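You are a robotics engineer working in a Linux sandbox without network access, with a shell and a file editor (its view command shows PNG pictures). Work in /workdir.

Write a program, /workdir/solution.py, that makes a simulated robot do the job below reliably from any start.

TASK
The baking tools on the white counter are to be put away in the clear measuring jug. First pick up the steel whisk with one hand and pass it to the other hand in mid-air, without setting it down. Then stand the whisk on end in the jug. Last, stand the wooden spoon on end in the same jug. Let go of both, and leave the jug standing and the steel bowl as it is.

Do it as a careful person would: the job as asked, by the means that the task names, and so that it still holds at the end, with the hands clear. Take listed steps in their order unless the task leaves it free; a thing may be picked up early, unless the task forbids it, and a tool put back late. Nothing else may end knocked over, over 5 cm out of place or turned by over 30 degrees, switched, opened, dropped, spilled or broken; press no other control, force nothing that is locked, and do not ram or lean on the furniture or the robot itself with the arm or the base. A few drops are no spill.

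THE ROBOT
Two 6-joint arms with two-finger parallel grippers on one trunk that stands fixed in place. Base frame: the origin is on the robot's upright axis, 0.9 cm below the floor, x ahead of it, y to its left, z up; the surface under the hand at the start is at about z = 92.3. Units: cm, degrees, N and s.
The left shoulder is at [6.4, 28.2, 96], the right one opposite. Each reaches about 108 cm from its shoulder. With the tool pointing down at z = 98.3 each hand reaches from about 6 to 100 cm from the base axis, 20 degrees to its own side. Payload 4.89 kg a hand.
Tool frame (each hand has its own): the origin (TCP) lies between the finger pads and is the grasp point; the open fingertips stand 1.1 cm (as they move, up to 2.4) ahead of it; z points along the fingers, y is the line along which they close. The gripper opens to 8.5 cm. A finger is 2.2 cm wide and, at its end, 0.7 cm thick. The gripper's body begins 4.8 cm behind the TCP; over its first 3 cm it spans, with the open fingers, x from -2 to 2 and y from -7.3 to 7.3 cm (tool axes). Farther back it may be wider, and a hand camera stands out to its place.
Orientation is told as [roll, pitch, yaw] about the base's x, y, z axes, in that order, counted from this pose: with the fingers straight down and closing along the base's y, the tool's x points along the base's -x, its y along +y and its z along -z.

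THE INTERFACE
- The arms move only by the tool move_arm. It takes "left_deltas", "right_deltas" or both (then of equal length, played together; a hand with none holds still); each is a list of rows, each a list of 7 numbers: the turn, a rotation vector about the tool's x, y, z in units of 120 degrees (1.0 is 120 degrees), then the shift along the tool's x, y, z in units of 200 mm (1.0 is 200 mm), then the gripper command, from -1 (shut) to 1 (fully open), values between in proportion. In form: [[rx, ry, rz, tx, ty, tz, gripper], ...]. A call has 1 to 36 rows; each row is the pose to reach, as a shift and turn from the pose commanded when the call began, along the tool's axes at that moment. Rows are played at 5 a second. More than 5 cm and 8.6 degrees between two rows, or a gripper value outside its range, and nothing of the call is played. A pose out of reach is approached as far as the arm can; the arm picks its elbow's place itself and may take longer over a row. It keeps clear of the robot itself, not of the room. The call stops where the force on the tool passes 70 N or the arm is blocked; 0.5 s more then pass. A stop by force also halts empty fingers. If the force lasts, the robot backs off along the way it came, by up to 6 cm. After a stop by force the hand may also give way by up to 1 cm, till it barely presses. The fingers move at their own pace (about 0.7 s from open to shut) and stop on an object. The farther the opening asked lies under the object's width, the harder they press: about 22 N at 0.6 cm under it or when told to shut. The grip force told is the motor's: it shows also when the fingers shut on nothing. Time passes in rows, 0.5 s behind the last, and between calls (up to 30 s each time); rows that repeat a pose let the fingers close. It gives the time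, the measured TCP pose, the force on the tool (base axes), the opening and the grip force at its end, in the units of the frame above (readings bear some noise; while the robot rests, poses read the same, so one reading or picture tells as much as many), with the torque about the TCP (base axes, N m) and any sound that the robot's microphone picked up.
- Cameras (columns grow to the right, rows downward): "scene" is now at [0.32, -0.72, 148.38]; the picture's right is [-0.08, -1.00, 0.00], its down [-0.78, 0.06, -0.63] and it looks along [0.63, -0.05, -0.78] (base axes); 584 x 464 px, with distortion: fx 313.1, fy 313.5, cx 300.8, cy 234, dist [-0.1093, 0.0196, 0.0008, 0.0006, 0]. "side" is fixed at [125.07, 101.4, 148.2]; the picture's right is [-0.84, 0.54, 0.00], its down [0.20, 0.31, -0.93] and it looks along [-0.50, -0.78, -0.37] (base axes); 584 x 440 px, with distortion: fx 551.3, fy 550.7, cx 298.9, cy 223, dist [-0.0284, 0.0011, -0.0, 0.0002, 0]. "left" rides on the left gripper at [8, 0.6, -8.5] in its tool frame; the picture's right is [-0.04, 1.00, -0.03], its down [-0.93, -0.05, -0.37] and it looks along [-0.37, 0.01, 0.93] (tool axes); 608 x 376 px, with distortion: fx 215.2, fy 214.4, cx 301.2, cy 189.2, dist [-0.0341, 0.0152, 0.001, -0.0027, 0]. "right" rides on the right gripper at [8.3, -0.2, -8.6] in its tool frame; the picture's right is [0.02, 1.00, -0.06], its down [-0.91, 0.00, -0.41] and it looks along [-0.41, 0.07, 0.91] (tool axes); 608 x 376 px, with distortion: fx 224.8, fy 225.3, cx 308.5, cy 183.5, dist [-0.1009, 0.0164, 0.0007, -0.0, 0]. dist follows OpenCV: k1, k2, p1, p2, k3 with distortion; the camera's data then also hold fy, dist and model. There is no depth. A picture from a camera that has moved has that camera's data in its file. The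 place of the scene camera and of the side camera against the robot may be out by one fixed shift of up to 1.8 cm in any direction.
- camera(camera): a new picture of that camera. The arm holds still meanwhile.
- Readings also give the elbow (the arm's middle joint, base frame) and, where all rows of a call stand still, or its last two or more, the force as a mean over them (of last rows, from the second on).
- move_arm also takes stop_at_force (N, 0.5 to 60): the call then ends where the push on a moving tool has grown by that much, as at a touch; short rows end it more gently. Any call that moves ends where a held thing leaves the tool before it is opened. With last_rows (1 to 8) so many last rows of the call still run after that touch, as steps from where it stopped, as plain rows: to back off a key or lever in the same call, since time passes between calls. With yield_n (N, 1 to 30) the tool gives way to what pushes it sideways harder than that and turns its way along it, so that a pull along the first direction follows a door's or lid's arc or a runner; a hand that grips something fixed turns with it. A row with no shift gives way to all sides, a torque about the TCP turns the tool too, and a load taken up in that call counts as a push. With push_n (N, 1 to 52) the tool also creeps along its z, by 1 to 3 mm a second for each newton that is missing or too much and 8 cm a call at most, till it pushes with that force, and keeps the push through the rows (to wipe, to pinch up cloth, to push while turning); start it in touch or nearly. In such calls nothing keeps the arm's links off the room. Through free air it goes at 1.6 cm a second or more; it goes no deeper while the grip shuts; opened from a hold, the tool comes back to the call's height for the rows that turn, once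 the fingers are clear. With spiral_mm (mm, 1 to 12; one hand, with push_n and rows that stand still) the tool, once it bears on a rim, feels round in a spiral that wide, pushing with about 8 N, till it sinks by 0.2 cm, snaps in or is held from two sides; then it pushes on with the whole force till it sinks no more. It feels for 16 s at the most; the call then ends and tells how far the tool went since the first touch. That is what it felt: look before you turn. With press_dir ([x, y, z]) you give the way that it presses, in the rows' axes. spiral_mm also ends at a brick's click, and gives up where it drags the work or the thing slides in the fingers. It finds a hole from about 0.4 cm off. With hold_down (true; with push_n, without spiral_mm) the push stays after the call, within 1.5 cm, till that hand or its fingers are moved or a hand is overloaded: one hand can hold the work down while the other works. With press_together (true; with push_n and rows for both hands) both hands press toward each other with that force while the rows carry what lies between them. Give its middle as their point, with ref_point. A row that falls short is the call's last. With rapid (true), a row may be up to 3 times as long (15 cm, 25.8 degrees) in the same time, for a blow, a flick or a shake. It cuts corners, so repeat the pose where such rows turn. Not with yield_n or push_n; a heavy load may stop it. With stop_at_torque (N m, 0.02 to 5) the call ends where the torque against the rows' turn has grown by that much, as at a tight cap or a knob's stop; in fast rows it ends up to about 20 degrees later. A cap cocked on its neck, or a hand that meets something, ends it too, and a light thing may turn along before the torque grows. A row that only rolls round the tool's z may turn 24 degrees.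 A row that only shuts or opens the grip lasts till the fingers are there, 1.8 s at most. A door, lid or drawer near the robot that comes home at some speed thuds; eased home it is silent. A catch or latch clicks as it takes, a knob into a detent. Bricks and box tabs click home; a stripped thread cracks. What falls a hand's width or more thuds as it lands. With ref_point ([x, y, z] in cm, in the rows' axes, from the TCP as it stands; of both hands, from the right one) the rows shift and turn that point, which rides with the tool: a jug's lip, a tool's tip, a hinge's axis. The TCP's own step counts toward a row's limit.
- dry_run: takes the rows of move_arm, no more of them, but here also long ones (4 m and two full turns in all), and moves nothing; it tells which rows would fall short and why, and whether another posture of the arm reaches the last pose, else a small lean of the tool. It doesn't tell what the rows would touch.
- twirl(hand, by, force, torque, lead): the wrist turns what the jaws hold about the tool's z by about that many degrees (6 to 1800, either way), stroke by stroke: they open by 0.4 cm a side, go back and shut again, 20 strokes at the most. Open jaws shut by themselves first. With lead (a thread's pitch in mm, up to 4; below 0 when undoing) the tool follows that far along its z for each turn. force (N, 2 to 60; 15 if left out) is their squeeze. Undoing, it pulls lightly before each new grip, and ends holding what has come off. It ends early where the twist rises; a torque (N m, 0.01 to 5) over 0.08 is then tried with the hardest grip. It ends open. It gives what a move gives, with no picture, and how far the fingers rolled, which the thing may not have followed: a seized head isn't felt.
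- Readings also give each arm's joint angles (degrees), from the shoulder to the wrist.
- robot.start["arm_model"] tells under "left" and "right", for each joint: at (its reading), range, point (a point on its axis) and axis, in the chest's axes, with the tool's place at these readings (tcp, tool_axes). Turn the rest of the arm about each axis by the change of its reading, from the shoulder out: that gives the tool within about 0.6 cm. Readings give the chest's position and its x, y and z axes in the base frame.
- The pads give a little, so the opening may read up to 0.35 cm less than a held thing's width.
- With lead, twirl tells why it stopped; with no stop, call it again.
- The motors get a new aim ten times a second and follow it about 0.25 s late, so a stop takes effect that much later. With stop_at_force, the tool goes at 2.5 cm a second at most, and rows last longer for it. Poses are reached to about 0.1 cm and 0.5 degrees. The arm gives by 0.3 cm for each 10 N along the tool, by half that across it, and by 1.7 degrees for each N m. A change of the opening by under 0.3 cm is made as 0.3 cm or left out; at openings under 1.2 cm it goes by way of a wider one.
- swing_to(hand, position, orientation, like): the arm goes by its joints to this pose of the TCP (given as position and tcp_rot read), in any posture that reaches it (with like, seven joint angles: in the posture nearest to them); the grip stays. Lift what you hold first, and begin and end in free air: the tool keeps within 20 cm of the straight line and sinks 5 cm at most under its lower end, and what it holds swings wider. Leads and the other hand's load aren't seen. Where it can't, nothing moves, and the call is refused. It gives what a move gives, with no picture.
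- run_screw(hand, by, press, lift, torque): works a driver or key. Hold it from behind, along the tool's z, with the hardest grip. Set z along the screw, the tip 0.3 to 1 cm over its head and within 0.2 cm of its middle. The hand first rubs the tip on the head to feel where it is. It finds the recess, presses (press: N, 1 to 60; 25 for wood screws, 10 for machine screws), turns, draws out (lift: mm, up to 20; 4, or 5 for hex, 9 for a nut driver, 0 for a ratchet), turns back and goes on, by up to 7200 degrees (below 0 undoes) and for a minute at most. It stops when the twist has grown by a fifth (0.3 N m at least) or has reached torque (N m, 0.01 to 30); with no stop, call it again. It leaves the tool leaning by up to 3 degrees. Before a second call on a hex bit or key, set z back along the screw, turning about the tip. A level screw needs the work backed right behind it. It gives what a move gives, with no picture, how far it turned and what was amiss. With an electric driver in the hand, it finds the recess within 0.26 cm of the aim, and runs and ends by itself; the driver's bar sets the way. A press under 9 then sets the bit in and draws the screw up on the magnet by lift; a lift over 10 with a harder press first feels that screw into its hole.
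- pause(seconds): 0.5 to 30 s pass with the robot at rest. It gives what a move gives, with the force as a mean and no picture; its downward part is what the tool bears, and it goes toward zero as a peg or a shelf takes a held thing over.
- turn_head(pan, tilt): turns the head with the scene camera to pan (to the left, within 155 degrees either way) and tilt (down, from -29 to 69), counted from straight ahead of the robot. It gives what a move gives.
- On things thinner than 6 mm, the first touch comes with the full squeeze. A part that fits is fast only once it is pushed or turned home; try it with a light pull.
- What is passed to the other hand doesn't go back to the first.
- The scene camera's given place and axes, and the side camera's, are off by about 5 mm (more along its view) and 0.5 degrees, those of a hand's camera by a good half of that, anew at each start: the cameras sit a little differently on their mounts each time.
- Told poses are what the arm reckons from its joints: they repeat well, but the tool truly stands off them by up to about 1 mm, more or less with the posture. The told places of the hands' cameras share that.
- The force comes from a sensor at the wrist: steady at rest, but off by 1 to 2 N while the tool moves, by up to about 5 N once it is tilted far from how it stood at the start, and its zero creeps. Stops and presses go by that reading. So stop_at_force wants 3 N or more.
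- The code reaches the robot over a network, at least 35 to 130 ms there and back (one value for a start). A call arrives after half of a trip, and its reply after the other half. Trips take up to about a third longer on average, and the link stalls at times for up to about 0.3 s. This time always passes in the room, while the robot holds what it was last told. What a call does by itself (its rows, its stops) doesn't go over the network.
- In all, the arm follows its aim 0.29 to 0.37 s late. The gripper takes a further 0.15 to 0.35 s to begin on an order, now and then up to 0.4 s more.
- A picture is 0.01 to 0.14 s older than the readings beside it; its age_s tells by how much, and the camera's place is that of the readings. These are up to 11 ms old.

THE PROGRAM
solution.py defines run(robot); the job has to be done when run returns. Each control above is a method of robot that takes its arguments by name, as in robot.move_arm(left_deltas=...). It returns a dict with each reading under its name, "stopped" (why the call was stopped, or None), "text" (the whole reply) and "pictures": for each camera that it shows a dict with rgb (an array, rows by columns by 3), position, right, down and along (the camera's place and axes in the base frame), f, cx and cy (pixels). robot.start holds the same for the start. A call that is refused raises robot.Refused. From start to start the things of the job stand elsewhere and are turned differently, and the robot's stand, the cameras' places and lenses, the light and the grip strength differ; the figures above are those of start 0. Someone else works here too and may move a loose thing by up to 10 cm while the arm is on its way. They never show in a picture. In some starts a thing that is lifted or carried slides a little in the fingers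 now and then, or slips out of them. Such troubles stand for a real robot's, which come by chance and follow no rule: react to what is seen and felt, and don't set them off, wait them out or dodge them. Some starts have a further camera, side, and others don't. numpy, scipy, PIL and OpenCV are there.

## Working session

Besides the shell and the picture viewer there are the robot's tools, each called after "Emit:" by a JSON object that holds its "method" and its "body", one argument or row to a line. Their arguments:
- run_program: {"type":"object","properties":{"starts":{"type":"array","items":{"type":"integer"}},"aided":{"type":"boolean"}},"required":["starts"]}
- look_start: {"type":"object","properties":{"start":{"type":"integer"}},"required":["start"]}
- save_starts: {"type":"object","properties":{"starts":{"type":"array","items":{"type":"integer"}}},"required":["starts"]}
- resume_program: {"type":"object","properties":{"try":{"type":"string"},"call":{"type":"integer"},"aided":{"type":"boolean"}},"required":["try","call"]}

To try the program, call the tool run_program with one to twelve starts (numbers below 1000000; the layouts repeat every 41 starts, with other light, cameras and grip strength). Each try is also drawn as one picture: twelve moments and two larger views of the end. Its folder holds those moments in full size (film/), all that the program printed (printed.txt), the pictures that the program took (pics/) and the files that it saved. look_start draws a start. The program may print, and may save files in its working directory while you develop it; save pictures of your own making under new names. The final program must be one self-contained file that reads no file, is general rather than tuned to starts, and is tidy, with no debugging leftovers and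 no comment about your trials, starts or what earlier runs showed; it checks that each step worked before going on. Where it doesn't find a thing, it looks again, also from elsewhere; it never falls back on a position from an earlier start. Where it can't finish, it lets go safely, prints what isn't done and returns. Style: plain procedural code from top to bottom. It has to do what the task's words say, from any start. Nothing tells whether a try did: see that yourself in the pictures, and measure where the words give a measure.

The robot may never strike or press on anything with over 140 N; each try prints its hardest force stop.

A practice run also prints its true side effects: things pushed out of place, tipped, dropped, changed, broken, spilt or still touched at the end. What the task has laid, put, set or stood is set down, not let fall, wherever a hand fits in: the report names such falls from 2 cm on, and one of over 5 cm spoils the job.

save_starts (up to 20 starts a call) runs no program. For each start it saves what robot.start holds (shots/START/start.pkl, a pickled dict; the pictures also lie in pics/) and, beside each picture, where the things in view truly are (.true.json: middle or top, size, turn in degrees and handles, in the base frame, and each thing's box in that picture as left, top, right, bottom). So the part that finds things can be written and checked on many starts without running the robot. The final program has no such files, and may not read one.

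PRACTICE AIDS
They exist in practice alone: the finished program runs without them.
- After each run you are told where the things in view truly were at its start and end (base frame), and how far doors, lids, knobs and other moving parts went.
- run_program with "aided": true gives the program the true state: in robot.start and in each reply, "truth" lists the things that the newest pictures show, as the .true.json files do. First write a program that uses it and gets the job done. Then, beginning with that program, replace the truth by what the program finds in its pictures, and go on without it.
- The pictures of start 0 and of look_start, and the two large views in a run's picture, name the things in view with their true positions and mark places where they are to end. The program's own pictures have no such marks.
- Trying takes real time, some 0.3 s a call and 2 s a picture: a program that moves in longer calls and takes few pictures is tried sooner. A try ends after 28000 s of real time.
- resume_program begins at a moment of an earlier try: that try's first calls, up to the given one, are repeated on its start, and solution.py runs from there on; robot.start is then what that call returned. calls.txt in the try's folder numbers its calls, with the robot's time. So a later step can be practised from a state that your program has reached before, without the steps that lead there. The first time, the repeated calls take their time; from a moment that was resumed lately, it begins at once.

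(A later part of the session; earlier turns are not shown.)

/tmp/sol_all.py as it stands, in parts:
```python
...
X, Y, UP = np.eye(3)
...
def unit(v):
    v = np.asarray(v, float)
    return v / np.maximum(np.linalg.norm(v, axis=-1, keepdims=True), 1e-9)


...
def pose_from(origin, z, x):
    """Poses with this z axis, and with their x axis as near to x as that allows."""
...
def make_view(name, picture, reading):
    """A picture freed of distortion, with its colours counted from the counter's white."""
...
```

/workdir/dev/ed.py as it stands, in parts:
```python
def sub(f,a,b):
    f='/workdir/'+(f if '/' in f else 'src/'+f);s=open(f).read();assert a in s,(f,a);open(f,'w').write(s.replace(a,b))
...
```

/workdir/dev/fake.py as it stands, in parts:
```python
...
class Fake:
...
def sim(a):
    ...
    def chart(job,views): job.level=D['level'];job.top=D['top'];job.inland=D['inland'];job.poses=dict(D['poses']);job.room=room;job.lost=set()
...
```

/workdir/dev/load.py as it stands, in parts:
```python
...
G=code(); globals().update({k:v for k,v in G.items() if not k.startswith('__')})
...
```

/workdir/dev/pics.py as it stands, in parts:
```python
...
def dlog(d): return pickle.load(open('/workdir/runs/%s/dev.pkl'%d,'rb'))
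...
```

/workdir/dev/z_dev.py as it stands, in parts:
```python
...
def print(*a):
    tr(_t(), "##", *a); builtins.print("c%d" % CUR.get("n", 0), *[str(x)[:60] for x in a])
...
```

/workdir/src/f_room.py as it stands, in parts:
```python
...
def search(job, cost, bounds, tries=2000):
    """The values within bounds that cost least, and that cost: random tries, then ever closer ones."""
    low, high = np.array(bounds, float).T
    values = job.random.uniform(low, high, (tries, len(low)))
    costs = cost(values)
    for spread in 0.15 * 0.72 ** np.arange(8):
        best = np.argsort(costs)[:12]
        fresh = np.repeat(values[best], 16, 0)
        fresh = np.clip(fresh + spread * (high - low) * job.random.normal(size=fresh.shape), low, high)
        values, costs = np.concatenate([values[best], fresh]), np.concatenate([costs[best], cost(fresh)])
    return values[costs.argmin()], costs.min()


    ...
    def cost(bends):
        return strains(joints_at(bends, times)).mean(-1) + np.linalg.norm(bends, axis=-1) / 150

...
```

```bash
cd /workdir && cat src/i_act.py src/j_run.py dev/z_dev.py
```

```text
# ---------------------------------------------------------------- the steps of the job

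def park(job, hand):
    q = np.array([-15 - 0.6 * SIDE[hand] * job.ahead, -8, 72, 64, 90, 0])
    if np.abs(q - joint_angles(job.reading, hand)).max() > 3:
        travel(job, hand, arm_at(hand, q)[0])


def back_off(job, hand, distance, step=2.0):
    """Draws a hand straight back along its fingers, as far as the arm reaches."""
    poses = tool_pose(job.reading, hand) @ shift(-col(np.linspace(distance, 0, 9)) * UP)
    glide(job, hand, poses[np.argmin(np.isnan(joints_for(hand, poses)[:, 0]))], step)


def grip_lying(job, hand, picking):
    """Looks at the lying utensil once more from close by, feels for the counter beside it and grips it."""
    thing, wide = job.utensil, job.utensil.thick + 3
    park(job, OTHER[hand])
    job.opening[hand] = OPEN
    travel(job, hand, raised(hand, picking_pose(job, thing, picking), 12))
    require(confirm(job, thing, [look(job, hand)]), "the %s is not where it was" % thing.name)
    grip = picking_pose(job, thing, picking)
    job.opening[hand] = wide
    job.lost.add(thing.name)
    glide(job, hand, with_fingertips_at(grip, wide, job.level + 6))
    if not glide(job, hand, with_fingertips_at(grip, wide, job.level + 0.7), stop_at_force=5):
        glide(job, hand, with_fingertips_at(grip, wide, job.level - 1.2), 0.15, stop_at_force=4)
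    surface = fingertip_height(tool_pose(job.reading, hand), wide)
    require(surface < job.level + 0.7 * thing.thick, "the fingers met something above the counter")
    glide(job, hand, with_fingertips_at(grip, wide, surface + 0.35))
    set_grip(job, hand, thing.thick + 0.6)
    glide(job, hand, with_fingertips_at(grip, thing.thick, surface + 0.08))
    set_grip(job, hand, 0)
    require(abs(job.reading[hand + "_grip_width"] - thing.thick + 0.1) < 0.45, "the fingers missed the %s" % thing.name)
    job.lost.discard(thing.name)
    take_hold(job, hand, job.poses[thing.name])


def pass_over(job):
    """Passes the held utensil to the other hand, in the air."""
    thing, giver, taker = job.utensil, job.holder, OTHER[job.holder]
    giving, taking = plan_meeting(job, job.plan)
    park(job, taker)
    travel(job, giver, giving)
    job.opening[taker] = thing.thick + 4
    for _ in range(3):
        ready = held_pose(job) @ taking @ shift(-9 * UP)
        travel(job, taker, ready)
        check_hold(job, [look(job, hand) for hand in SIDE])
        goal = held_pose(job) @ taking
        if np.linalg.norm(place(goal @ shift(-9 * UP)) - place(ready)) < 4:
            break
    giver_balls = moved_balls(tool_pose(job.reading, giver), hand_balls(thing.thick))
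    require(gaps_between(moved_balls(goal, hand_balls(thing.thick + 4)), giver_balls).min() > 0,
            "there is no room for the other hand on the %s" % thing.name)
    glide(job, taker, goal @ shift(-6 * UP))
    require(not glide(job, taker, goal, stop_at_force=6), "the other hand met something on its way")
    set_grip(job, taker, 0)
    require(has_grip(job, taker), "the other hand missed the %s" % thing.name)
    take_hold(job, taker, held_pose(job))
    set_grip(job, giver, thing.thick + 2.5)
    back_off(job, giver, 9)
    if thing is WHISK:
        job.taker = taker


def aim_at_jug(job):
    """Brings the held utensil over the jug and looks at both. Gives the values for pose_in_jug and way_out."""
    thing, hand, end = job.utensil, job.holder, job.plan.end

    def cost(values):
        return standing_cost(job, hand, thing, end, job.hold, values)

    def over_jug(values):
        T = pose_in_jug(job, thing, end, values)
        return shift(way_out(job, T, end, values[5])) @ T @ np.linalg.inv(job.hold)

    for _ in range(3):
        park(job, OTHER[hand])
        values, least = search(job, cost, STANDING_BOUNDS, 6000)
        require(least < RULED_OUT, "there is no way into the jug")
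        travel(job, hand, over_jug(values))
        across = unit(axis(tool_pose(job.reading, hand), 1) * [1, 1, 0])
        views = [look_from(job, OTHER[hand], place(job.poses["jug"]) + JUG.height * UP, 38, [UP + across, UP - across]),
                 look(job, hand)]
        check_hold(job, views)
        require(confirm(job, JUG, views), "the jug is not where it was")
        if thing is SPOON:
            seen_in_jug(job, WHISK, views)
        off = np.linalg.norm(place(over_jug(values)) - job.reading[hand + "_position"])
        if off < 4 and cost(values[None])[0] < least + 4:
            glide(job, hand, over_jug(values))
            return values
    raise RuntimeError("the %s does not come to rest over the jug" % thing.name)


def stand_in_jug(job):
    """Lowers the held utensil to the jug's floor, leans it to the rim and lets go."""
    thing, hand, end = job.utensil, job.holder, job.plan.end
    values = aim_at_jug(job)
    top, T = tool_pose(job.reading, hand), pose_in_jug(job, thing, end, values)
    bottom = T @ np.linalg.inv(job.hold)
    touched = (glide(job, hand, shift(0.1 * (place(top) - place(bottom))) @ bottom, stop_at_force=3.5)
               or glide(job, hand, shift(-3 * UP) @ bottom, 0.22, stop_at_force=3))
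    short = job.reading[hand + "_position"][2] - place(bottom)[2]
    if not (touched and short < 2.5 and confirm(job, JUG, [look(job, OTHER[hand])])):
        glide(job, hand, top)
        raise RuntimeError("the %s did not come down on the jug's floor" % thing.name)
    values[4] = JUG.rim_radius - 1.1
    leaning = shift((short + 0.1) * UP) @ pose_in_jug(job, thing, end, values) @ np.linalg.inv(job.hold)
    if not np.isnan(joints_for(hand, leaning)).any():
        glide(job, hand, leaning, 0.5, stop_at_force=4)
    let_go(job)


def let_go(job):
    thing, hand = job.utensil, job.holder
    leave_hold(job)
    set_grip(job, hand, job.reading[hand + "_grip_width"] + 0.8)
    set_grip(job, hand, thing.thick + 3)
    back_off(job, hand, 9, 1.0)


def free_hands(job):
    """Opens any hand that holds nothing, and draws it back from whatever is close to it."""
    for hand in SIDE:
        if hand != job.holder:
            if job.opening[hand] == 0:
                set_grip(job, hand, min(job.reading[hand + "_grip_width"] + 3, OPEN))
            balls = moved_balls(tool_pose(job.reading, hand), hand_balls(job.opening[hand]))
            if gaps_around(job, balls, surroundings(job, hand)).min() < 2:
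                back_off(job, hand, 9)


def stands_in_jug(job, thing):
    """Looks, with both hands, whether a utensil that was let go at the jug stands in it."""
    if not at_jug(job, thing):
        return False
    spot = place(job.poses["jug"]) + 12 * UP
    hands = sorted(SIDE, key=lambda hand: np.linalg.norm(job.reading[hand + "_position"] - spot))
    views = [look_from(job, hand, spot, 36, [unit(foot(hand) - spot) + 1.3 * UP]) for hand in hands]
    if not confirm(job, JUG, views):
        seek(job, JUG)
    return seen_in_jug(job, thing, views)


def put_away(job):
    """Takes the utensil from where it now is, lying or held, into the jug."""
    if "jug" in job.lost:
        seek(job, JUG)
    if job.holder is None:
        if job.utensil.name in job.lost:
            for hand in SIDE:
                park(job, hand)
            seek(job, job.utensil)
        job.plan = plan_for(job, job.utensil)
        require(job.plan.cost < RULED_OUT, "the %s is out of reach" % job.utensil.name)
        grip_lying(job, job.plan.hand, job.plan.picking)
        glide(job, job.holder, raised(job.holder, tool_pose(job.reading, job.holder), 8))
    if job.plan.slant and job.holder == job.plan.hand:
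        pass_over(job)
    stand_in_jug(job)


def run(robot):
    start = robot.start
    job = SimpleNamespace(
        robot=robot, reading=start, random=np.random.default_rng(0), opening={hand: OPEN for hand in SIDE},
        sight={hand: line_of_sight(start, hand) for hand in SIDE},
        ahead=(bearing(np.add(start["left_position"], start["right_position"])) + start["head pan, tilt"][0]) / 2,
        level=ARM_FOOT[2], room=np.full(MAP_SIZE, 50.0),
        poses={}, lost={thing.name for thing in THINGS}, done=[], utensil=None, plan=None, holder=None, hold=None,
        taker=None)
    for hand in SIDE:
        T = tool_pose(job.reading, hand)
        glide(job, hand, raised(hand, T, max(ARM_FOOT[2] + 33 - place(T)[2], 1)), 4.0)
    survey(job)
    for thing in (WHISK, SPOON):
        job.utensil = thing
        for _ in range(8):
            try:
                free_hands(job)
                if stands_in_jug(job, thing):
                    job.lost.discard(thing.name)
                    job.done.append(thing.name)
                    break
                put_away(job)
            except (RuntimeError, robot.Refused) as trouble:
                print("Trying again:", trouble)
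        else:
            print("Not done:", thing.name)
            return
    for hand in SIDE:
        park(job, hand)
    print("Done.")


# ================================================================ DEV ONLY
import pickle, signal, time, traceback, copy, sys
np.set_printoptions(precision=1, suppress=True, linewidth=200)
LOG, CUR = [], {}
import builtins, re
_TR = open("trace.txt", "w")
def tr(*a):
    _TR.write(re.sub(" +", " ", " ".join(str(x) for x in a)).replace("np.float64", "").replace("[ ", "[").replace(" ]", "]") + "\n"); _TR.flush()
def _t(): return "[%.0f c%d cpu%.0f]" % (CUR.get("t", 0), CUR.get("n", 0), time.process_time())
def _things(r):
    t = r.get("truth") or []
    return {x["name"]: x for x in (t if isinstance(t, list) else t["things"])}
def print(*a):
    tr(_t(), "##", *a); builtins.print("c%d" % CUR.get("n", 0), *[str(x)[:60] for x in a])
class Spy:
    def __init__(s, robot): s.r = robot; s.start = robot.start; s.Refused = robot.Refused; CUR["r"] = robot.start
    def move_arm(s, **k):
        r = s.r.move_arm(**k); CUR.update(r=r, t=r["time_s"], n=CUR.get("n", 0) + 1)
        h = "left" if "left_deltas" in k else "right"
        who = [f.name for f in traceback.extract_stack() if f.name not in ("w", "play", "move_arm")][-2:]
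        if "survey" not in who:
            tr(_t(), h[0], "/".join(who), len(k[h + "_deltas"]), np.array(r[h + "_position"]), "F", np.array(r[h + "_ft_force"]), "w", r["left_grip_width"], r["right_grip_width"], re.sub(r"stopped in |\(\w+ hand\)|the force on the tool changed by as much as was asked|; the commanded.*", "", r["stopped"] or ""), [l for l in r["text"].split("\n") if l.split(":")[0] not in s.start and l.strip() and not re.search("joints allow|mean force|stopped in", l)] or "")
        return r
    def camera(s, camera):
        r = s.r.camera(camera=camera); CUR["n"] = CUR.get("n", 0) + 1
        who = [f.name for f in traceback.extract_stack() if f.name in ("survey", "seek", "pick_up", "pass_over", "stand_in_jug", "stands_in_jug", "grip_lying", "draw_nearer", "aim_at_jug")]
        j = CUR["job"]
        LOG.append(dict(who=who, cam=camera, pic=r["pictures"][camera], truth=_things(r), reading={k: v for k, v in CUR["r"].items() if k != "pictures"}, n=CUR["n"],
                        job=copy.deepcopy(dict(poses=j.poses, level=j.level, holder=j.holder, hold=j.hold, utensil=j.utensil and j.utensil.name))))
        CUR.setdefault("truth", {}).update(_things(r))
        return r
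    def __getattr__(s, k): return getattr(s.r, k)
def _true(name):
    t = CUR.get("truth", {}).get({"spoon": "wooden spoon"}.get(name, name))
    if not t: return None
    if name == "jug": return np.array(t["top"]) - 0.4 * UP, UP
    c, h = np.array(t["centre"]), np.array(t["handles"][0])
    return c, unit(c - h), h, t["tilt"]
def _cmp(name, T):
    t = _true(name)
    if t is None: return "%s at %s" % (name, place(T))
    if name == "jug": return "jug at %s err %s" % (place(T), place(T) - t[0])
    s = -8.0 if name == "whisk" else -6.0
    return "%s at %s dir %s errH %s errC %s" % (name, place(T), axis(T, 0), T[:3, :3].T @ (place(T) + s * axis(T, 0) - t[2]), T[:3, :3].T @ (place(T) - t[0]))
def _wrap(name, before=None, after=None):
    f = globals().get(name)
    if f is None: return
    def w(*a, **k):
        if a and hasattr(a[0], "robot"): CUR["job"] = a[0]
        if before: before(*a, **k)
        r = f(*a, **k)
        if after: after(r, *a, **k)
        return r
    globals()[name] = w
def _save_job(j):
    d = {k: v for k, v in vars(j).items() if k not in ("robot", "room", "utensil", "views")}; d["heights_"] = (j.room == 0).sum(-1).astype(np.uint8)
    pickle.dump(d, open("job.pkl", "wb"))
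_wrap("park"); _wrap("glide"); _wrap("look")
_wrap("travel", after=lambda r, j, h, g: np.abs(joints_for(h, g) - joint_angles(j.reading, h)).max() > 1.5 and tr("  TRAVEL OFF", joints_for(h, g), joint_angles(j.reading, h)))
_wrap("survey", after=lambda r, j: (tr(_t(), "survey level %.2f" % j.level), _save_job(j)))
_wrap("fit", after=lambda r, v, th, *a, **k: "find" not in [f.name for f in traceback.extract_stack()] and tr("   fit", th.name, r[0], "%.2f" % r[1]))
_wrap("confirm", after=lambda r, j, th, v: tr(_t(), "confirm", r, _cmp(th.name, j.poses[th.name])))
_wrap("seek", before=lambda j, th: tr(_t(), "SEEK", th.name), after=lambda r, j, th: tr(_t(), "seek", _cmp(th.name, j.poses[th.name])))
_wrap("check_hold", before=lambda j, v: tr(_t(), "hold before", _cmp(j.utensil.name, held_pose(j))), after=lambda r, j, v: tr(_t(), "hold after ", r, _cmp(j.utensil.name, held_pose(j))))
_wrap("plan_for", after=lambda r, j, th: tr(_t(), "plan", th.name, r.hand, "end", r.end, "slant", r.slant and round(r.slant), r.picking, "cost %.1f" % r.cost))
_wrap("seen_in_jug", after=lambda r, j, th, v: tr(_t(), "in_jug", r, _cmp(th.name, j.poses[th.name])))
_wrap("find", after=lambda r, v, th, *a: tr("   find", th.name, len(v), "%.2f" % r[1], r[0] is not None and _cmp(th.name, r[0])))
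_wrap("search", after=lambda r, j, c, b, *a: (lambda who: who in ("plan_meeting", "stand_in_jug", "look_from", "aim_at_jug") and tr("   search", who, r[0], "%.2f" % r[1]))(traceback.extract_stack()[-3].name))
_run = run
def _alarm(*a): raise SystemExit("WATCHDOG")
def run(robot):
    try: signal.signal(signal.SIGALRM, _alarm); signal.alarm(2400)
    except Exception as e: tr("no watchdog", e)
    try: _run(Spy(robot))
    except BaseException: tr("## CRASH", traceback.format_exc()[-900:]); builtins.print("CRASH")
    pickle.dump(LOG, open("dev.pkl", "wb"))
```

```bash
cd /workdir && cat dev/fake.py dev/pics.py dev/jugpics.py dev/base.py dev/ed.py dev/mkjobs.py dev/mk.py; du -sh runs data; free -m
```

```text
import sys,time,traceback,io,contextlib;sys.path.insert(0,'/workdir/dev')
from load import *
from multiprocessing import Pool
class Fake:
    class Refused(Exception): pass
    def __init__(s,D): s.start=D['start'];s.r=dict(D['start']);s.D=D;s.rows=0;s.calls=0;s.worst=(99,'')
    def move_arm(s,left_deltas=None,right_deltas=None,**o):
        h='left' if left_deltas else 'right';R=np.array(left_deltas or right_deltas);r=dict(s.r);T0=tool_pose(r,h);last=T0;r['stopped']=None;j=s.job
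        assert len(R)<=36 and np.isfinite(R).all()
        who=[f.name for f in traceback.extract_stack()][-5:-2]
        for row in R:
            T=T0@shift(row[3:6]*20)@turn(row[:3],np.linalg.norm(row[:3])*120);d=np.linalg.inv(last)@T
            assert np.linalg.norm(place(d))<5 and np.degrees(Rotation.from_matrix(d[:3,:3]).magnitude())<8.6,'row too long'
            q=joints_for(h,T)
            if np.isnan(q).any(): print('UNREACH',who);break
            last=T;s.rows+=1
            r[h+'_position']=place(T).tolist();r[h+'_tcp_rot']=Rotation.from_matrix(T[:3,:3]@np.diag([-1,1,-1])).as_euler('xyz',degrees=True).tolist();r[h+'_joint angles']=np.insert(q,2,0).tolist()
            if hasattr(j,'top'):
                g=gaps_around(j,arm_balls(h,q,r[h+'_grip_width']),surroundings(j,h,but=(j.utensil.name,)),4)
                if g.min()<s.worst[0]: s.worst=(round(g.min().item(),1),int(g.argmin()),who[-2:])
            if o.get('stop_at_force') and (fingertip_height(T,r[h+'_grip_width'])<s.D['level'] or j.holder==h and (lambda b:(b[:,2]-b[:,3]).min())(moved_balls(T@j.hold,j.utensil.balls))<s.D['level']+0.4): r['stopped']='touch';break
        w=(R[-1,6]+1)*4.25;r[h+'_grip_width']=w if w>0.1 else j.utensil.thick-0.1
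        s.r=r;s.calls+=1;return r
def sim(a):
    n,seed=a;D=pickle.load(open('/workdir/data/jobs/%d.pkl'%n,'rb'));g=code();rob=Fake(D);out=io.StringIO();t=time.process_time()
    room=ndimage.distance_transform_edt(np.arange(64)>=col(D['heights_']))
    if seed:
        rs=np.random.default_rng(seed*100+n)
        for th in THINGS:
            for _ in range(50):
                T=shift(heading(rs.uniform(0,360))*rs.uniform(4,10))@D['poses'][th.name];b=moved_balls(T,th.balls);J=SimpleNamespace(level=D['level'])
                if (on_map(J,room,b[:,:3])-b[:,3]).min()>2 and on_map(J,D['inland'],place(T)[None])[0]>5 and all(gaps_between(b,moved_balls(D['poses'][o.name],o.balls)).min()>2 for o in THINGS if o is not th): D['poses'][th.name]=T;break
    def chart(job,views): job.level=D['level'];job.top=D['top'];job.inland=D['inland'];job.poses=dict(D['poses']);job.room=room;job.lost=set()
    def wrap(name,fmt):
        f=g[name]
        def w(*a,**k):
            rob.job=a[0];r=f(*a,**k)
            if fmt: print(fmt(r,*a),end=' ')
            return r
        g[name]=w
    g.update(chart=chart,look=lambda *a:None,confirm=lambda *a:True,check_hold=lambda *a:True,seen_in_jug=lambda *a:True)
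    wrap('play',None);wrap('plan_for',lambda p,j,th:'\n   %s %s e%d sl%s %s c%.1f'%(th.name[0],p.hand[0],p.end,p.slant and round(p.slant),p.picking.round(0),p.cost))
    wrap('search',lambda r,*a:(lambda w:'%s%s c%.1f'%(w[5],r[0].round(0 if w=='plan_meeting' else 1).tolist(),r[1]) if w in('plan_meeting','stand_in_jug','aim_at_jug') else '')(traceback.extract_stack()[-3].name))
    with contextlib.redirect_stdout(out):
        try: g['run'](rob)
        except Exception as e: print('\nFAIL',traceback.format_exc()[-600:] if not isinstance(e,RuntimeError) else (e,[f.name for f in traceback.extract_tb(e.__traceback__)][2:]))
    import re
    return '%d/%d rows %d calls %d cpu %.0f worst %s'%(n,seed,rob.rows,rob.calls,time.process_time()-t,rob.worst)+re.sub(r'\.0\b|,','',re.sub(' +',' ',out.getvalue()))
if __name__=='__main__':
    seed=int(sys.argv[1]);N=[int(x) for x in sys.argv[2:]] or sorted(int(os.path.basename(f)[:-4]) for f in glob.glob('/workdir/data/jobs/*'))
    with Pool(2) as p:
        for o in p.imap(sim,[(n,seed) for n in N]): print(o,flush=True)
import sys;sys.path.insert(0,'/workdir/dev')
from load import *
TH={'whisk':WHISK,'spoon':SPOON,'jug':JUG}
def dlog(d): return pickle.load(open('/workdir/runs/%s/dev.pkl'%d,'rb'))
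def annotate(e,dots=True):
    v=make_view(e['cam'],e['pic'],e['reading']);im=show(v);j=e['job']
    if dots:
        for n,T in j['poses'].items(): draw(im,v,TH[n],T,(0,200,0))
        if j['holder']: draw(im,v,TH[j['utensil']],tool_pose(e['reading'],j['holder'])@j['hold'],(0,0,255))
    return im[20:-20,20:-20]
if __name__=='__main__':
    L=dlog(sys.argv[1]);sc=float(sys.argv[2]);N=[int(x) for x in sys.argv[3:]]
    L=[e for e in L if (e['n'] in N if N else 'survey' not in e['who'])]
    cv2.imwrite('/tmp/a.png',mont([annotate(e) for e in L],min(len(L),int(2.5/sc)),['%d %s %s'%(e['n'],e['cam'][0],'/'.join(e['who'])) for e in L],sc))
import sys;sys.path.insert(0,'/workdir/dev')
from pics import *
def jcrop(e,n=250):
    v=make_view(e['cam'],e['pic'],e['reading']);P=place(e['job']['poses']['jug'])+13*UP;c=project(v,P);r=17*v.focus/np.linalg.norm(P-v.eye);k=n/2/r
    return cv2.warpAffine(show(v),np.array([[-k,0,n/2+k*c[0]],[0,-k,n/2+k*c[1]]]),(n,n),flags=cv2.INTER_CUBIC)
if __name__=='__main__':
    I=[];N=[]
    for d in sys.argv[1:]:
        for e in dlog(d):
            if 'stands_in_jug' in e['who']: I.append(jcrop(e));N.append('%s %d%s'%(d.split('start')[1],e['n'],e['cam'][0]))
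    cv2.imwrite('/tmp/a.png',mont(I[:24],6,N))
import cv2
import numpy as np
from scipy import ndimage
from scipy.optimize import minimize
from scipy.spatial.transform import Rotation

UP = np.array([0.0, 0.0, 1.0])
FINGERS_DOWN = np.diag([-1.0, 1.0, -1.0])
SIDE = {"left": 1.0, "right": -1.0}
OTHER = {"left": "right", "right": "left"}
OPEN = 8.5

# The arms (cm): foot of the left one, link lengths, sideways offsets.
ARM_FOOT = np.array([6.0, 42.0, 96.0])
UPPER_ARM, FOREARM, WRIST_LINK, HAND_LENGTH = 42.5, 39.2, 10.0, 24.2
WRIST_OFFSET = 13.4


def unit(v):
    v = np.asarray(v, float)
    return v / np.linalg.norm(v, axis=-1, keepdims=True)


def turn(axis, degrees):
    return Rotation.from_rotvec(unit(axis) * np.radians(degrees)).as_matrix()


def heading(degrees):
    a = np.radians(degrees)
    return np.stack([np.cos(a), np.sin(a), np.zeros_like(a)], -1)


def frame(z, x):
    z = unit(z)
    x = unit(x - np.dot(x, z) * z)
    return np.column_stack([x, np.cross(z, x), z])


def joints_for(hand, p, R):
    """Joint angles (elbow up) for a tool pose, or None where it is out of reach."""
    m = np.array([1.0, SIDE[hand], 1.0])
    x, z = R[:, 0] * m, R[:, 2] * m
    w = p * m - HAND_LENGTH * z - ARM_FOOT
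    r = np.hypot(w[0], w[1])
    if r < WRIST_OFFSET + 5:
        return None
    h = np.arctan2(w[1], w[0]) + np.arcsin(WRIST_OFFSET / r)
    out, across = np.array([np.cos(h), np.sin(h), 0]), np.array([-np.sin(h), np.cos(h), 0])
    q5 = np.arccos(np.clip(-z @ across, -1, 1))
    pitch = np.arctan2(-z @ out, -z[2])
    link = np.cos(pitch) * out - np.sin(pitch) * UP
    a, b = (w - WRIST_LINK * link) @ out, (w - WRIST_LINK * link)[2]
    c = (a * a + b * b - UPPER_ARM ** 2 - FOREARM ** 2) / (2 * UPPER_ARM * FOREARM)
    if abs(c) > 1:
        return None
    q3 = np.arccos(c)
    q2 = np.arctan2(a, b) - np.arctan2(FOREARM * np.sin(q3), UPPER_ARM + FOREARM * c)
    q6 = np.arctan2(x @ np.cross(z, link), -x @ link)
    return np.degrees([-h, q2, q3, q2 + q3 - pitch, q5, q6])


def arm_at(hand, q):
    """Tool pose and the corners of the arm for these joint angles."""
    h, q2, q3, q4, q5, q6 = np.radians(q) * [-1, 1, 1, 1, 1, 1]
    out, across = np.array([np.cos(h), np.sin(h), 0]), np.array([-np.sin(h), np.cos(h), 0])
    pitch = q2 + q3 - q4
    link = np.cos(pitch) * out - np.sin(pitch) * UP
    z = -np.cos(q5) * across - np.sin(q5) * (np.sin(pitch) * out + np.cos(pitch) * UP)
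    x = -np.cos(q6) * link + np.sin(q6) * np.cross(z, link)
    elbow = ARM_FOOT + UPPER_ARM * (np.sin(q2) * out + np.cos(q2) * UP)
    w1 = elbow + FOREARM * (np.sin(q2 + q3) * out + np.cos(q2 + q3) * UP)
    w2 = w1 - WRIST_OFFSET * across
    w3 = w2 + WRIST_LINK * link
    m = np.array([1.0, SIDE[hand], 1.0])
    corners = np.array([ARM_FOOT - WRIST_OFFSET * across, elbow - WRIST_OFFSET * across, elbow, w1, w2, w3]) * m
    return (w3 + HAND_LENGTH * z) * m, frame(z * m, x * m), corners


def pose_in(reply, hand):
    R = Rotation.from_euler("xyz", reply[hand + "_tcp_rot"], degrees=True).as_matrix() @ FINGERS_DOWN
    return np.array(reply[hand + "_position"], float), R
def sub(f,a,b):
    f='/workdir/'+(f if '/' in f else 'src/'+f);s=open(f).read();assert a in s,(f,a);open(f,'w').write(s.replace(a,b))
def cut(f,a,b,new):
    f='/workdir/'+(f if '/' in f else 'src/'+f);s=open(f).read();i=s.index(a);j=s.index(b,i+1) if b else len(s);open(f,'w').write(s[:i]+new+s[j:])
import sys;sys.path.insert(0,'/workdir/dev')
from evalfind import *
def one(d):
    s=int(d.split('start')[1]);V,T,L=survey_views(d);V=[v for v in V if v.name!='scene']
    job=SimpleNamespace(poses={},done=[],lost={'whisk','spoon','jug'});chart(job,V)
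    D=dict(level=job.level,top=job.top,inland=job.inland,poses=job.poses,heights_=(job.room==0).sum(-1).astype(np.uint8),start=L[0][2],truth=T)
    pickle.dump(D,open('/workdir/data/jobs/%d.pkl'%(s%41),'wb'))
    return s,[np.round(np.linalg.norm(place(job.poses[n])[:2]-np.array(T[m].get('centre') or T[m]['top'])[:2]),1).item() if n in job.poses else None for n,m in (('whisk','whisk'),('spoon','wooden spoon'),('jug','jug'))]
if __name__=='__main__':
    with Pool(2) as p: print([r for r in p.map(one,surveys()) if None in r[1] or max(r[1])>1])
import sys;sys.path.insert(0,'/workdir/dev')
from load import *
def mkjob(n):
    D=pickle.load(open('/workdir/data/jobs/%d.pkl'%n,'rb'))
    return SimpleNamespace(level=D['level'],top=D['top'],inland=D['inland'],poses=dict(D['poses']),room=ndimage.distance_transform_edt(np.arange(64)>=col(D['heights_'])),reading=D['start'],lost=set(),holder=None,random=np.random.default_rng(0),taker=None,done=[],ahead=0)
1.6G	runs
112M	data
               total        used        free      shared  buff/cache   available
Mem:            3983         340        3337          13         527        3643
Swap:              0           0           0
```

```bash
cd /workdir && tail -n 12 runs/010_start7/trace.txt | cut -c1-220; tail -n 5 runs/010_start7/calls.txt | cut -c1-200; cat runs/010_start7/printed.txt | tail -n 20 | cut -c1-300; ls runs/010_start7
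```

```text
[127 c70 cpu18] r aim_at_jug/glide 3 [80.1 6.9 131.7] F [1.2 -1. -0.1] w 8.51 2.0 
[134 c71 cpu18] r stand_in_jug/glide 10 [79.7 8.3 116.4] F [1.3 -0.9 0.3] w 8.51 2.0 
[138 c72 cpu18] r stand_in_jug/glide 24 [79.6 8.4 114.3] F [1.2 -1.4 1.9] w 8.51 2.0 row 13 : 
 fit jug [77.4 15.4] 0.76
[138 c73 cpu18] confirm True jug at [77.4 15.4 91.2] err [-0.5 -0.7 0.2]
[140 c74 cpu18] r stand_in_jug/glide 8 [79.9 6.9 113.7] F [0.7 -0.2 0.1] w 8.51 2.0 
[142 c75 cpu18] r let_go/set_grip 5 [79.9 6.9 113.7] F [0.9 -0.3 1.5] w 8.51 2.88 
[144 c76 cpu18] r let_go/set_grip 5 [79.9 6.9 113.7] F [0.9 -0.4 1.6] w 8.51 4.96 
[147 c77 cpu18] r back_off/glide 12 [75.9 0.5 118.5] F [1.4 -0.5 1.7] w 8.51 4.96 
 search look_from [-138.9 45.7 35.7 9.4] 0.16
[149 c78 cpu19] r look_from/travel 6 [68.1 5. 126.6] F [1. -0.5 0.7] w 8.51 8.51 
 search look_from [148.6 51.5 36.8 -3.9] 0.12
76 144.3 s move_arm
77 147.4 s move_arm
78 149.4 s move_arm
79 149.5 s camera
80 151.2 s move_arm
c39 Trying again: the fingers met something above the counter
calls.txt
film
film.png
job.pkl
pics
printed.txt
solution.py
trace.txt
```

```bash
cd /workdir && PYTHONPATH=dev python3 - <<'E'
from ed import *
sub('f_room.py',"""    costs = cost(values)
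    for spread""","""    costs = np.concatenate([cost(batch) for batch in np.array_split(values, tries // 250)])
    for spread""")
E
cat > /tmp/mem.py <<'E'
import sys,resource,time;sys.path.insert(0,'/workdir/dev')
from pics import *
def rss(): return resource.getrusage(resource.RUSAGE_SELF).ru_maxrss//1024
print('start',rss())
L=dlog('010_start0');print('log',rss())
V=[make_view(e['cam'],e['pic'],e['reading']) for e in L if 'survey' in e['who']][:16];print('views',rss(),V[0].colour.dtype,V[0].colour.shape)
job=SimpleNamespace(poses={},done=[],lost={'whisk','spoon','jug'})
for n in 'stereo_clouds counter_top height_map utensil_guesses jug_guesses find gaps_between'.split():
    def wrap(n):
        f=G[n]
        def w(*a,**k):
            t=time.time();r=f(*a,**k);print(n,rss(),'%.1fs'%(time.time()-t));return r
        G[n]=w
    wrap(n)
chart(job,V);print('chart',rss())
E
OMP_NUM_THREADS=1 python3 /tmp/mem.py
cat > /tmp/mem2.py <<'E'
import sys,resource;sys.path.insert(0,'/workdir/dev')
from fake import *
print(sim((0,0)));print(resource.getrusage(resource.RUSAGE_SELF).ru_maxrss//1024)
E
OMP_NUM_THREADS=1 python3 /tmp/mem2.py
```

```text
start 78
log 98
views 217 float32 (436, 668, 3)
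stereo_clouds 291 5.6s
counter_top 291 0.0s
height_map 291 0.2s
utensil_guesses 297 1.1s
find 297 2.6s
gaps_between 297 0.0s
utensil_guesses 347 0.6s
find 347 1.4s
gaps_between 347 0.0s
jug_guesses 347 0.6s
find 347 0.9s
gaps_between 347 0.0s
chart 420
0/0 rows 569 calls 72 cpu 8 worst (1.9, 1, ['set_grip', 'w']) 
 w r e1 sl42 [-4. 7. -4. 1.] c2.3 m[83 -21 17 -110 55 10 1] c2.8 t[95.4 1.2 -0.1 177 3.6 0.2] c0.7 
 s l e-1 slNone [ 4. -12. -1. 0.] c5 t[-131.1 -0.7 -3.5 -85.9 4 0.5] c4.3 Done.

228
```

```bash
cd /workdir && for s in 1 2; do grep -n -E "find|in_jug|##|SEEK|confirm|look_from \[" runs/010_start$s/trace.txt | grep -v "glide\|travel" | cut -c1-170 | head -32; echo; done; grep -h "find whisk" runs/010_*/trace.txt runs/009_*/trace.txt | awk '{printf "%s:%s ",$3,$4}'
```

```text
3: find whisk 16 0.56 whisk at [55.8 -11.4 94.4] dir [0.7 0.7 0.1] errH [-0.1 -0.4 0.1] errC [-0.2 -0.3 -0.6]
4: find spoon 16 0.96 spoon at [77.8 -20.3 93.1] dir [0.9 0.3 0.] errH [-0. -0.1 0.1] errC [0. -0.1 0.]
5: find jug 5 0.72 jug at [103.6 7.6 92.4] err [0.1 -0.2 0.1]
15:[52 c37 cpu13] confirm True whisk at [55.2 -11.5 94.4] dir [0.7 0.7 0.1] errH [-0.6 0.1 0.1] errC [-0.7 0. -0.5]
40: search look_from [-132.7 32.1 39.3 -11.2] 0.43
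47:[108 c60 cpu15] confirm True jug at [103.5 7.6 92.4] err [-0. -0.2 0.1]
52:[120 c64 cpu15] confirm True jug at [103.6 7.5 92.4] err [0.1 -0.3 0.]
57: search look_from [-200. 39.4 37.1 3.] 0.26
59: search look_from [-144.6 36. 38. 7.5] 0.29
62:[134 c72 cpu15] confirm True jug at [103.6 7.6 92.4] err [0.1 -0.2 0.1]
64:[134 c72 cpu16] in_jug False whisk at [99.9 9. 106.6] dir [0.4 -0.1 -0.9] errH [-1.4 1. 0.2] errC [-1.5 0.1 -0.6]
67:[142 c74 cpu16] SEEK whisk
68: search look_from [137.4 46.7 47.9 5.3] 0.28
70: search look_from [179.1 48.7 48.1 2.2] 0.25
72: find whisk 2 0.38 whisk at [77.6 -17.9 94.4] dir [0.9 0.4 0.1] errH [-37. -19.8 -15.7] errC [-31.1 -16.3 -8.6]
81:[155 c80 cpu18] confirm True whisk at [76.5 -19.9 94.4] dir [0.9 0.4 0.1] errH [-38.6 -21.5 -15.5] errC [-32.8 -18. -8.5]
89:[171 c87 cpu18] ## Trying again: the fingers missed the whisk
94:[182 c91 cpu18] SEEK whisk
95: search look_from [-192.5 57.5 48.2 2.7] 0.15
97: search look_from [-135.4 58.6 47.4 6.5] 0.18
99: find whisk 2 0.16 whisk at [97.2 -22. 94.4] dir [0.7 -0.7 0.1] errH [14.7 -22.1 -19.2] errC [18.9 -23.2 -12.]
100: search look_from [200. 59.4 48.5 -2.4] 0.08
102: find whisk 3 0.16 whisk at [69.4 -20.7 94.4] dir [-0.9 -0.3 0.1] errH [26.3 21.1 -20.] errC [37.5 17.7 -13.3]
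103: find whisk 16 0.21 whisk at [106.7 44. 94.4] dir [-0.6 -0.8 0.1] errH [-41.3 -13.6 -15.4] errC [-32.2 -17.9 -8.6]
104: find spoon 16 0.97 spoon at [77.6 -19.7 93.1] dir [0.9 0.3 0.] errH [-0. -0.1 0.] errC [0.1 -0.1 -0.]
105: find jug 5 0.70 jug at [103.6 7.6 92.4] err [0.1 -0.2 0.1]
107:[223 c129 cpu32] ## Trying again: the whisk is not to be seen
110:[240 c131 cpu32] SEEK whisk
111: search look_from [-192.3 57.9 47.8 3.6] 0.15
113: search look_from [-133.6 58.3 47.6 6.5] 0.18
115: find whisk 2 0.13 whisk at [111.9 -22.6 94.4] dir [0.3 -0.9 0.1] errH [27.2 2.9 -20.1] errC [32.2 0.3 -13.]
116: search look_from [200. 59.4 48.3 -2.5] 0.09

3: find whisk 16 0.44 whisk at [81.3 -1.5 93.7] dir [0.8 0.5 0.1] errH [-0.2 -0.3 0.3] errC [-0.3 -0.3 -0.5]
4: find spoon 16 0.39 spoon at [102.6 -6.6 92.4] dir [-0. 1. 0.] errH [-0.1 0.4 0.2] errC [-0.1 0.4 0.2]
5: find jug 5 0.74 jug at [96.1 18.4 91.7] err [-0.2 -0.2 0.2]
15:[52 c37 cpu14] confirm True whisk at [81.3 -1.2 93.7] dir [0.9 0.5 0.1] errH [-0. 0.1 0.3] errC [-0.1 -0. -0.5]
40: search look_from [-132.7 35.2 40. 8.6] 0.32
47:[105 c60 cpu15] confirm True jug at [96.1 18.7 91.7] err [-0.2 0.1 0.2]
52:[118 c64 cpu15] confirm True jug at [96.1 18.7 91.7] err [-0.2 0.1 0.2]
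57: search look_from [-196.6 43.7 36. 13.4] 0.19
59: search look_from [-137.2 38.7 38.4 15.9] 0.22
62:[132 c72 cpu16] confirm True jug at [95.7 18.1 91.7] err [-0.5 0. 0.2]
64:[132 c72 cpu16] in_jug False whisk at [92. 17. 104.7] dir [0.4 0.2 -0.9] errH [-0.7 -0.4 0.1] errC [-0.7 0.1 -1.1]
67:[140 c74 cpu16] SEEK whisk
68: search look_from [139. 51.7 48.3 -5.] 0.19
70: search look_from [187.3 54.1 48.1 1.2] 0.18
72: find whisk 2 0.18 whisk at [124.5 29.2 93.7] dir [0.9 -0.5 0.1] errH [15.2 29.2 -19.] errC [20.7 25.5 -12.2]
73: search look_from [170.7 56.8 47.9 -0.4] 0.07
75: find whisk 3 0.23 whisk at [124.5 29. 93.7] dir [-0.8 0.6 0.1] errH [-31.2 -31. -15.8] errC [-20.1 -27.1 -9.4]
76: find whisk 16 0.31 whisk at [117.6 -56.7 93.7] dir [0.6 0.8 0.1] errH [-46.3 -69. -14.8] errC [-42. -66.7 -8.]
77: find spoon 16 0.38 spoon at [102.7 -6.5 92.4] dir [-0. 1. 0.] errH [0. 0.4 0.2] errC [0. 0.3 0.1]
78: find jug 5 0.73 jug at [96.1 17.9 91.7] err [-0.1 -0.2 0.2]
82:[182 c112 cpu30] ## Trying again: the whisk is out of reach
84:[182 c112 cpu31] ## Trying again: the whisk is out of reach
86:[182 c112 cpu31] ## Trying again: the whisk is out of reach
88:[182 c112 cpu32] ## Trying again: the whisk is out of reach
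90:[182 c112 cpu32] ## Trying again: the whisk is out of reach
92:[182 c112 cpu32] ## Trying again: the whisk is out of reach
94:[182 c112 cpu33] ## Trying again: the whisk is out of reach
95:[182 c112 cpu33] ## Not done: whisk

16:0.44 16:0.56 2:0.38 2:0.16 3:0.16 16:0.21 2:0.13 3:0.14 16:0.21 2:0.14 3:0.12 16:0.21 2:0.18 3:0.14 16:0.21 2:0.17 3:0.17 16:0.22 2:0.15 3:0.15 16:0.21 16:0.52 2:0.48 16:0.54 16:0.43 2:0.49 16:0.44 2:0.18 3:0.23 16:0.31 16:0.50 16:0.57 16:0.61 16:0.52 2:0.48 16:0.46 16:0.48 2:0.57 grep: runs/009_*/trace.txt: No such file or directory
```

```bash
cd /workdir && OMP_NUM_THREADS=1 python3 dev/jugpics.py 010_start0 010_start3 010_start4 010_start6 010_start9 010_start18
```

```text
(no output)
```

View /tmp/a.png

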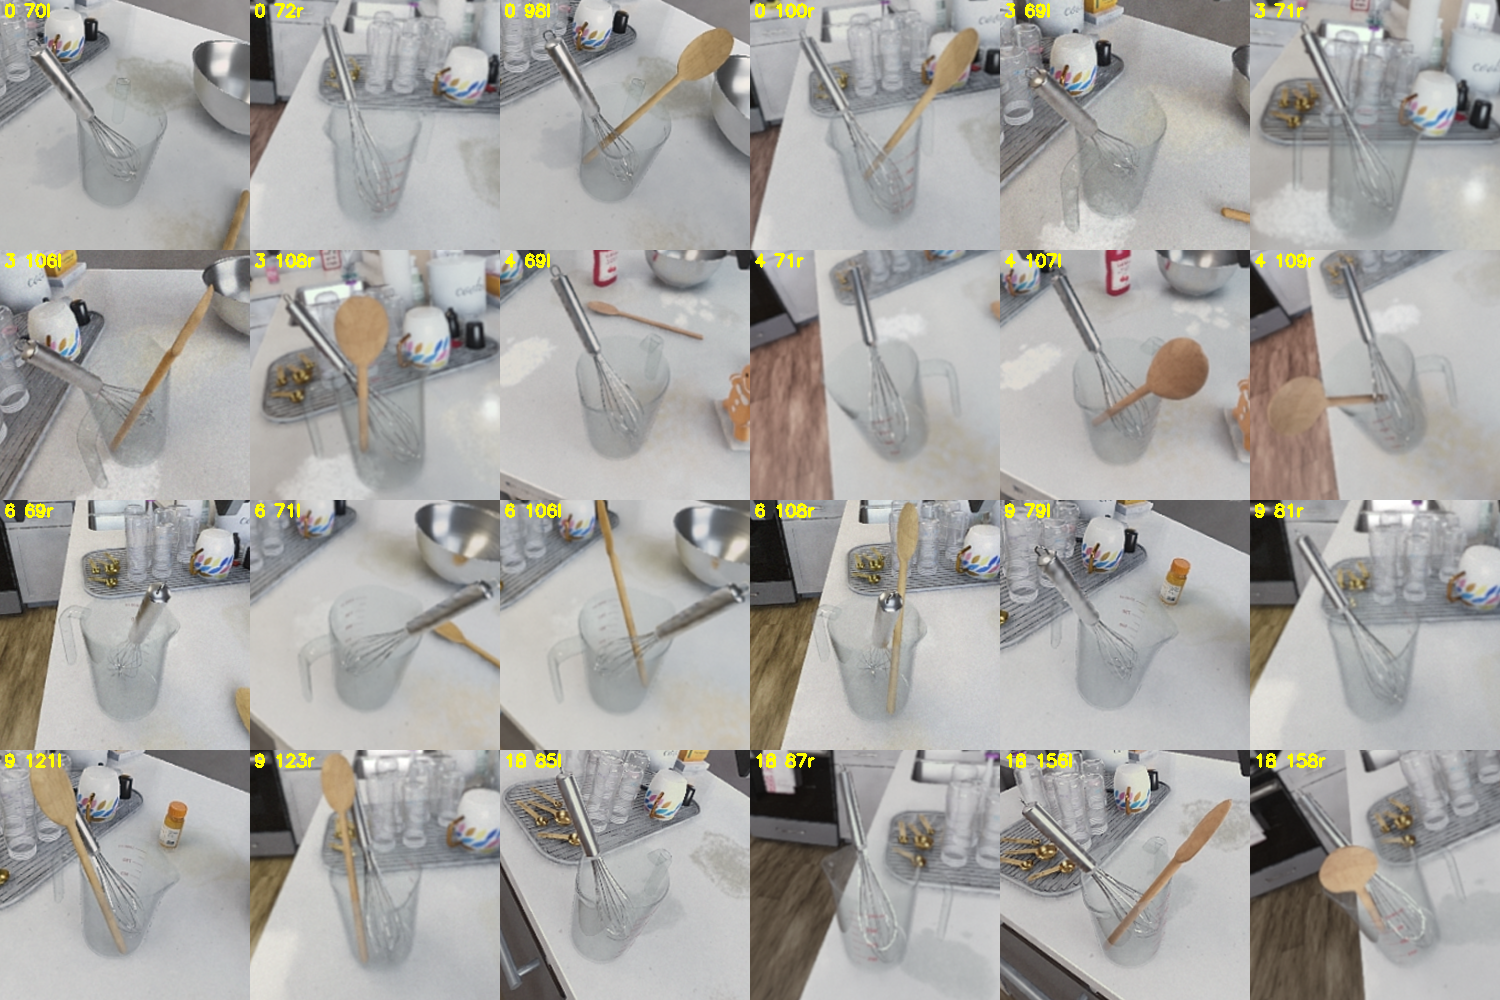

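```bash
cd /workdir && cat > /tmp/t.py <<'E'
import sys;sys.path.insert(0,'/workdir/dev')
from pics import *
for d in sorted(glob.glob('/workdir/runs/01*/dev.pkl')):
    L=pickle.load(open(d,'rb'));E=[e for e in L if 'stands_in_jug' in e['who']]
    t=E[-1]['truth'];w=t['whisk'];j=t['jug']
    if 'start0' in d: print(w,j,t.get('wooden spoon'))
    print(d.split('/')[3],'foot over jug foot %.2f'%(w['foot_top_z'][0]-j['foot_top_z'][0]),'tilt',w['tilt'],'size',w.get('size'),j.get('size'),'c off',np.linalg.norm(np.array(w['centre'])[:2]-j['top'][:2]).round(1))
E
python3 /tmp/t.py; grep -h "pass_over/set_grip\|back_off" runs/010_start0/trace.txt | head
```

```text
{'name': 'whisk', 'centre': [88.7, 26.5, 105.5], 'size': [28.9, 5.6, 5.3], 'yaw': -84.0, 'tilt': 64, 'foot_top_z': [91.3, 119.8], 'handles': [[88.1, 31.1, 112.2]]} {'name': 'jug', 'top': [89.9, 23.8, 92.7], 'size': [7.2, 7.2], 'yaw': -11.0} {'name': 'wooden spoon', 'centre': [93.0, 20.9, 105.7], 'size': [29.9, 4.8, 1.6], 'yaw': -70.0, 'tilt': 62, 'foot_top_z': [92.0, 119.3], 'handles': [[92.1, 23.8, 100.6]]}
[92 c53 cpu15] l pass_over/set_grip 5 [85.3 -14. 119.] F [3.3 -2.3 0.5] w 1.98 1.98 
[95 c54 cpu15] r pass_over/set_grip 5 [83.7 -18.3 113.7] F [-1.8 3.4 1.7] w 1.98 4.48 
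[97 c55 cpu15] r back_off/glide 7 [79.3 -24.2 118.8] F [-1.8 3.4 2.] w 1.98 4.48 
[132 c68 cpu17] l back_off/glide 12 [83.3 35.7 121.6] F [2.3 -3.7 0.6] w 5.06 8.48 
[201 c96 cpu22] l back_off/glide 12 [85. 21.7 117.] F [1.9 -3.7 0.6] w 4.29 8.48 Traceback (most recent call last):
  File "/tmp/t.py", line 7, in <module>
    print(d.split('/')[3],'foot over jug foot %.2f'%(w['foot_top_z'][0]-j['foot_top_z'][0]),'tilt',w['tilt'],'size',w.get('size'),j.get('size'),'c off',np.linalg.norm(np.array(w['centre'])[:2]-j['top'][:2]).round(1))
                                                                        ~^^^^^^^^^^^^^^
KeyError: 'foot_top_z'
```

```bash
cd /workdir && cat > dev/injug.py <<'E'
import sys;sys.path.insert(0,'/workdir/dev')
from pics import *
def true_pose(t,name):
    w=t['whisk' if name=='whisk' else 'wooden spoon'];c,h=np.array(w['centre']),np.array(w['handles'][0])
    d=hd(w['yaw'])*np.cos(np.radians(w['tilt']))+UP*np.sin(np.radians(w['tilt']))*np.sign((c-h)[2])
    if d@unit(c-h)<0.97: d=unit(c-h)
    return pose_from(h+d*(8 if name=='whisk' else 6),np.cross(d,Y+0.01),d)
if __name__=='__main__':
  for d in sorted(glob.glob('/workdir/runs/01*/dev.pkl')):
    L=pickle.load(open(d,'rb'));E=[e for e in L if 'stands_in_jug' in e['who']]
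    z0=[e['truth']['whisk']['foot_top_z'][0] for e in L if 'whisk' in e['truth']][0]
    o=d.split('/')[3]
    for e in (E[0],E[-1]):
        t=e['truth'];w=t['whisk'];j=t['jug'];c,h=np.array(w['centre']),np.array(w['handles'][0])
        o+=' | foot %.1f tilt %d/%.0f cz %.1f coff %.1f hz %.1f hoff %.1f'%(w['foot_top_z'][0]-z0,w['tilt'],np.degrees(np.arccos(-unit(c-h)[2])),c[2]-z0,np.linalg.norm(c[:2]-j['top'][:2]),h[2]-z0,np.linalg.norm(h[:2]-j['top'][:2]))
    print(o,w['size'],j['size'],round(j['top'][2]-z0,1))
E
python3 dev/injug.py
```

```text
010_start0 | foot -1.0 tilt 64/36 cz 13.2 coff 2.9 hz 19.8 hoff 7.6 | foot -1.0 tilt 64/35 cz 13.2 coff 3.0 hz 19.9 hoff 7.5 [28.9, 5.6, 5.3] [7.2, 7.2] 0.4
010_start1 | foot -1.2 tilt 96/32 cz 12.8 coff 3.4 hz 19.7 hoff 7.6 | foot -1.2 tilt 96/32 cz 12.8 coff 3.4 hz 19.7 hoff 7.6 [28.9, 5.6, 5.3] [7.2, 7.2] 0.4
010_start10 | foot -1.3 tilt 65/36 cz 13.1 coff 2.8 hz 19.6 hoff 7.6 | foot -1.3 tilt 64/36 cz 13.0 coff 2.8 hz 19.6 hoff 7.6 [28.9, 5.6, 5.3] [7.2, 7.2] 0.4
010_start11 | foot -1.5 tilt 73/34 cz 13.1 coff 3.2 hz 19.8 hoff 7.5 | foot -1.5 tilt 70/35 cz 13.1 coff 3.2 hz 19.8 hoff 7.6 [28.9, 5.6, 5.3] [7.2, 7.2] 0.4
010_start18 | foot -1.5 tilt 104/29 cz 12.6 coff 3.7 hz 19.7 hoff 7.6 | foot -1.5 tilt 103/29 cz 12.6 coff 3.7 hz 19.7 hoff 7.5 [28.9, 5.6, 5.3] [7.2, 7.2] 0.4
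010_start2 | foot -1.5 tilt 69/36 cz 13.0 coff 3.1 hz 19.6 hoff 7.8 | foot -1.5 tilt 69/36 cz 13.0 coff 3.1 hz 19.6 hoff 7.8 [28.9, 5.6, 5.3] [7.2, 7.2] 0.4
010_start3 | foot -1.5 tilt 69/35 cz 13.0 coff 3.0 hz 19.6 hoff 7.6 | foot -1.5 tilt 69/36 cz 13.0 coff 3.0 hz 19.6 hoff 7.7 [28.9, 5.6, 5.3] [7.2, 7.2] 0.4
010_start4 | foot -1.5 tilt 75/34 cz 12.9 coff 3.3 hz 19.6 hoff 7.7 | foot -1.5 tilt 69/34 cz 13.1 coff 3.4 hz 19.8 hoff 7.7 [28.9, 5.6, 5.3] [7.2, 7.2] 0.4
010_start6 | foot -1.4 tilt 100/29 cz 12.7 coff 3.6 hz 19.8 hoff 7.5 | foot -1.4 tilt 100/29 cz 12.7 coff 3.6 hz 19.8 hoff 7.5 [28.9, 5.6, 5.3] [7.2, 7.2] 0.4
010_start8 | foot -1.6 tilt 72/35 cz 13.0 coff 2.9 hz 19.6 hoff 7.6 | foot -1.4 tilt 68/34 cz 13.2 coff 3.0 hz 19.9 hoff 7.5 [28.9, 5.6, 5.3] [7.2, 7.2] 0.4
010_start9 | foot -1.5 tilt 73/35 cz 13.0 coff 3.0 hz 19.6 hoff 7.6 | foot -1.5 tilt 75/36 cz 13.0 coff 3.0 hz 19.6 hoff 7.7 [28.9, 5.6, 5.3] [7.2, 7.2] 0.4
```

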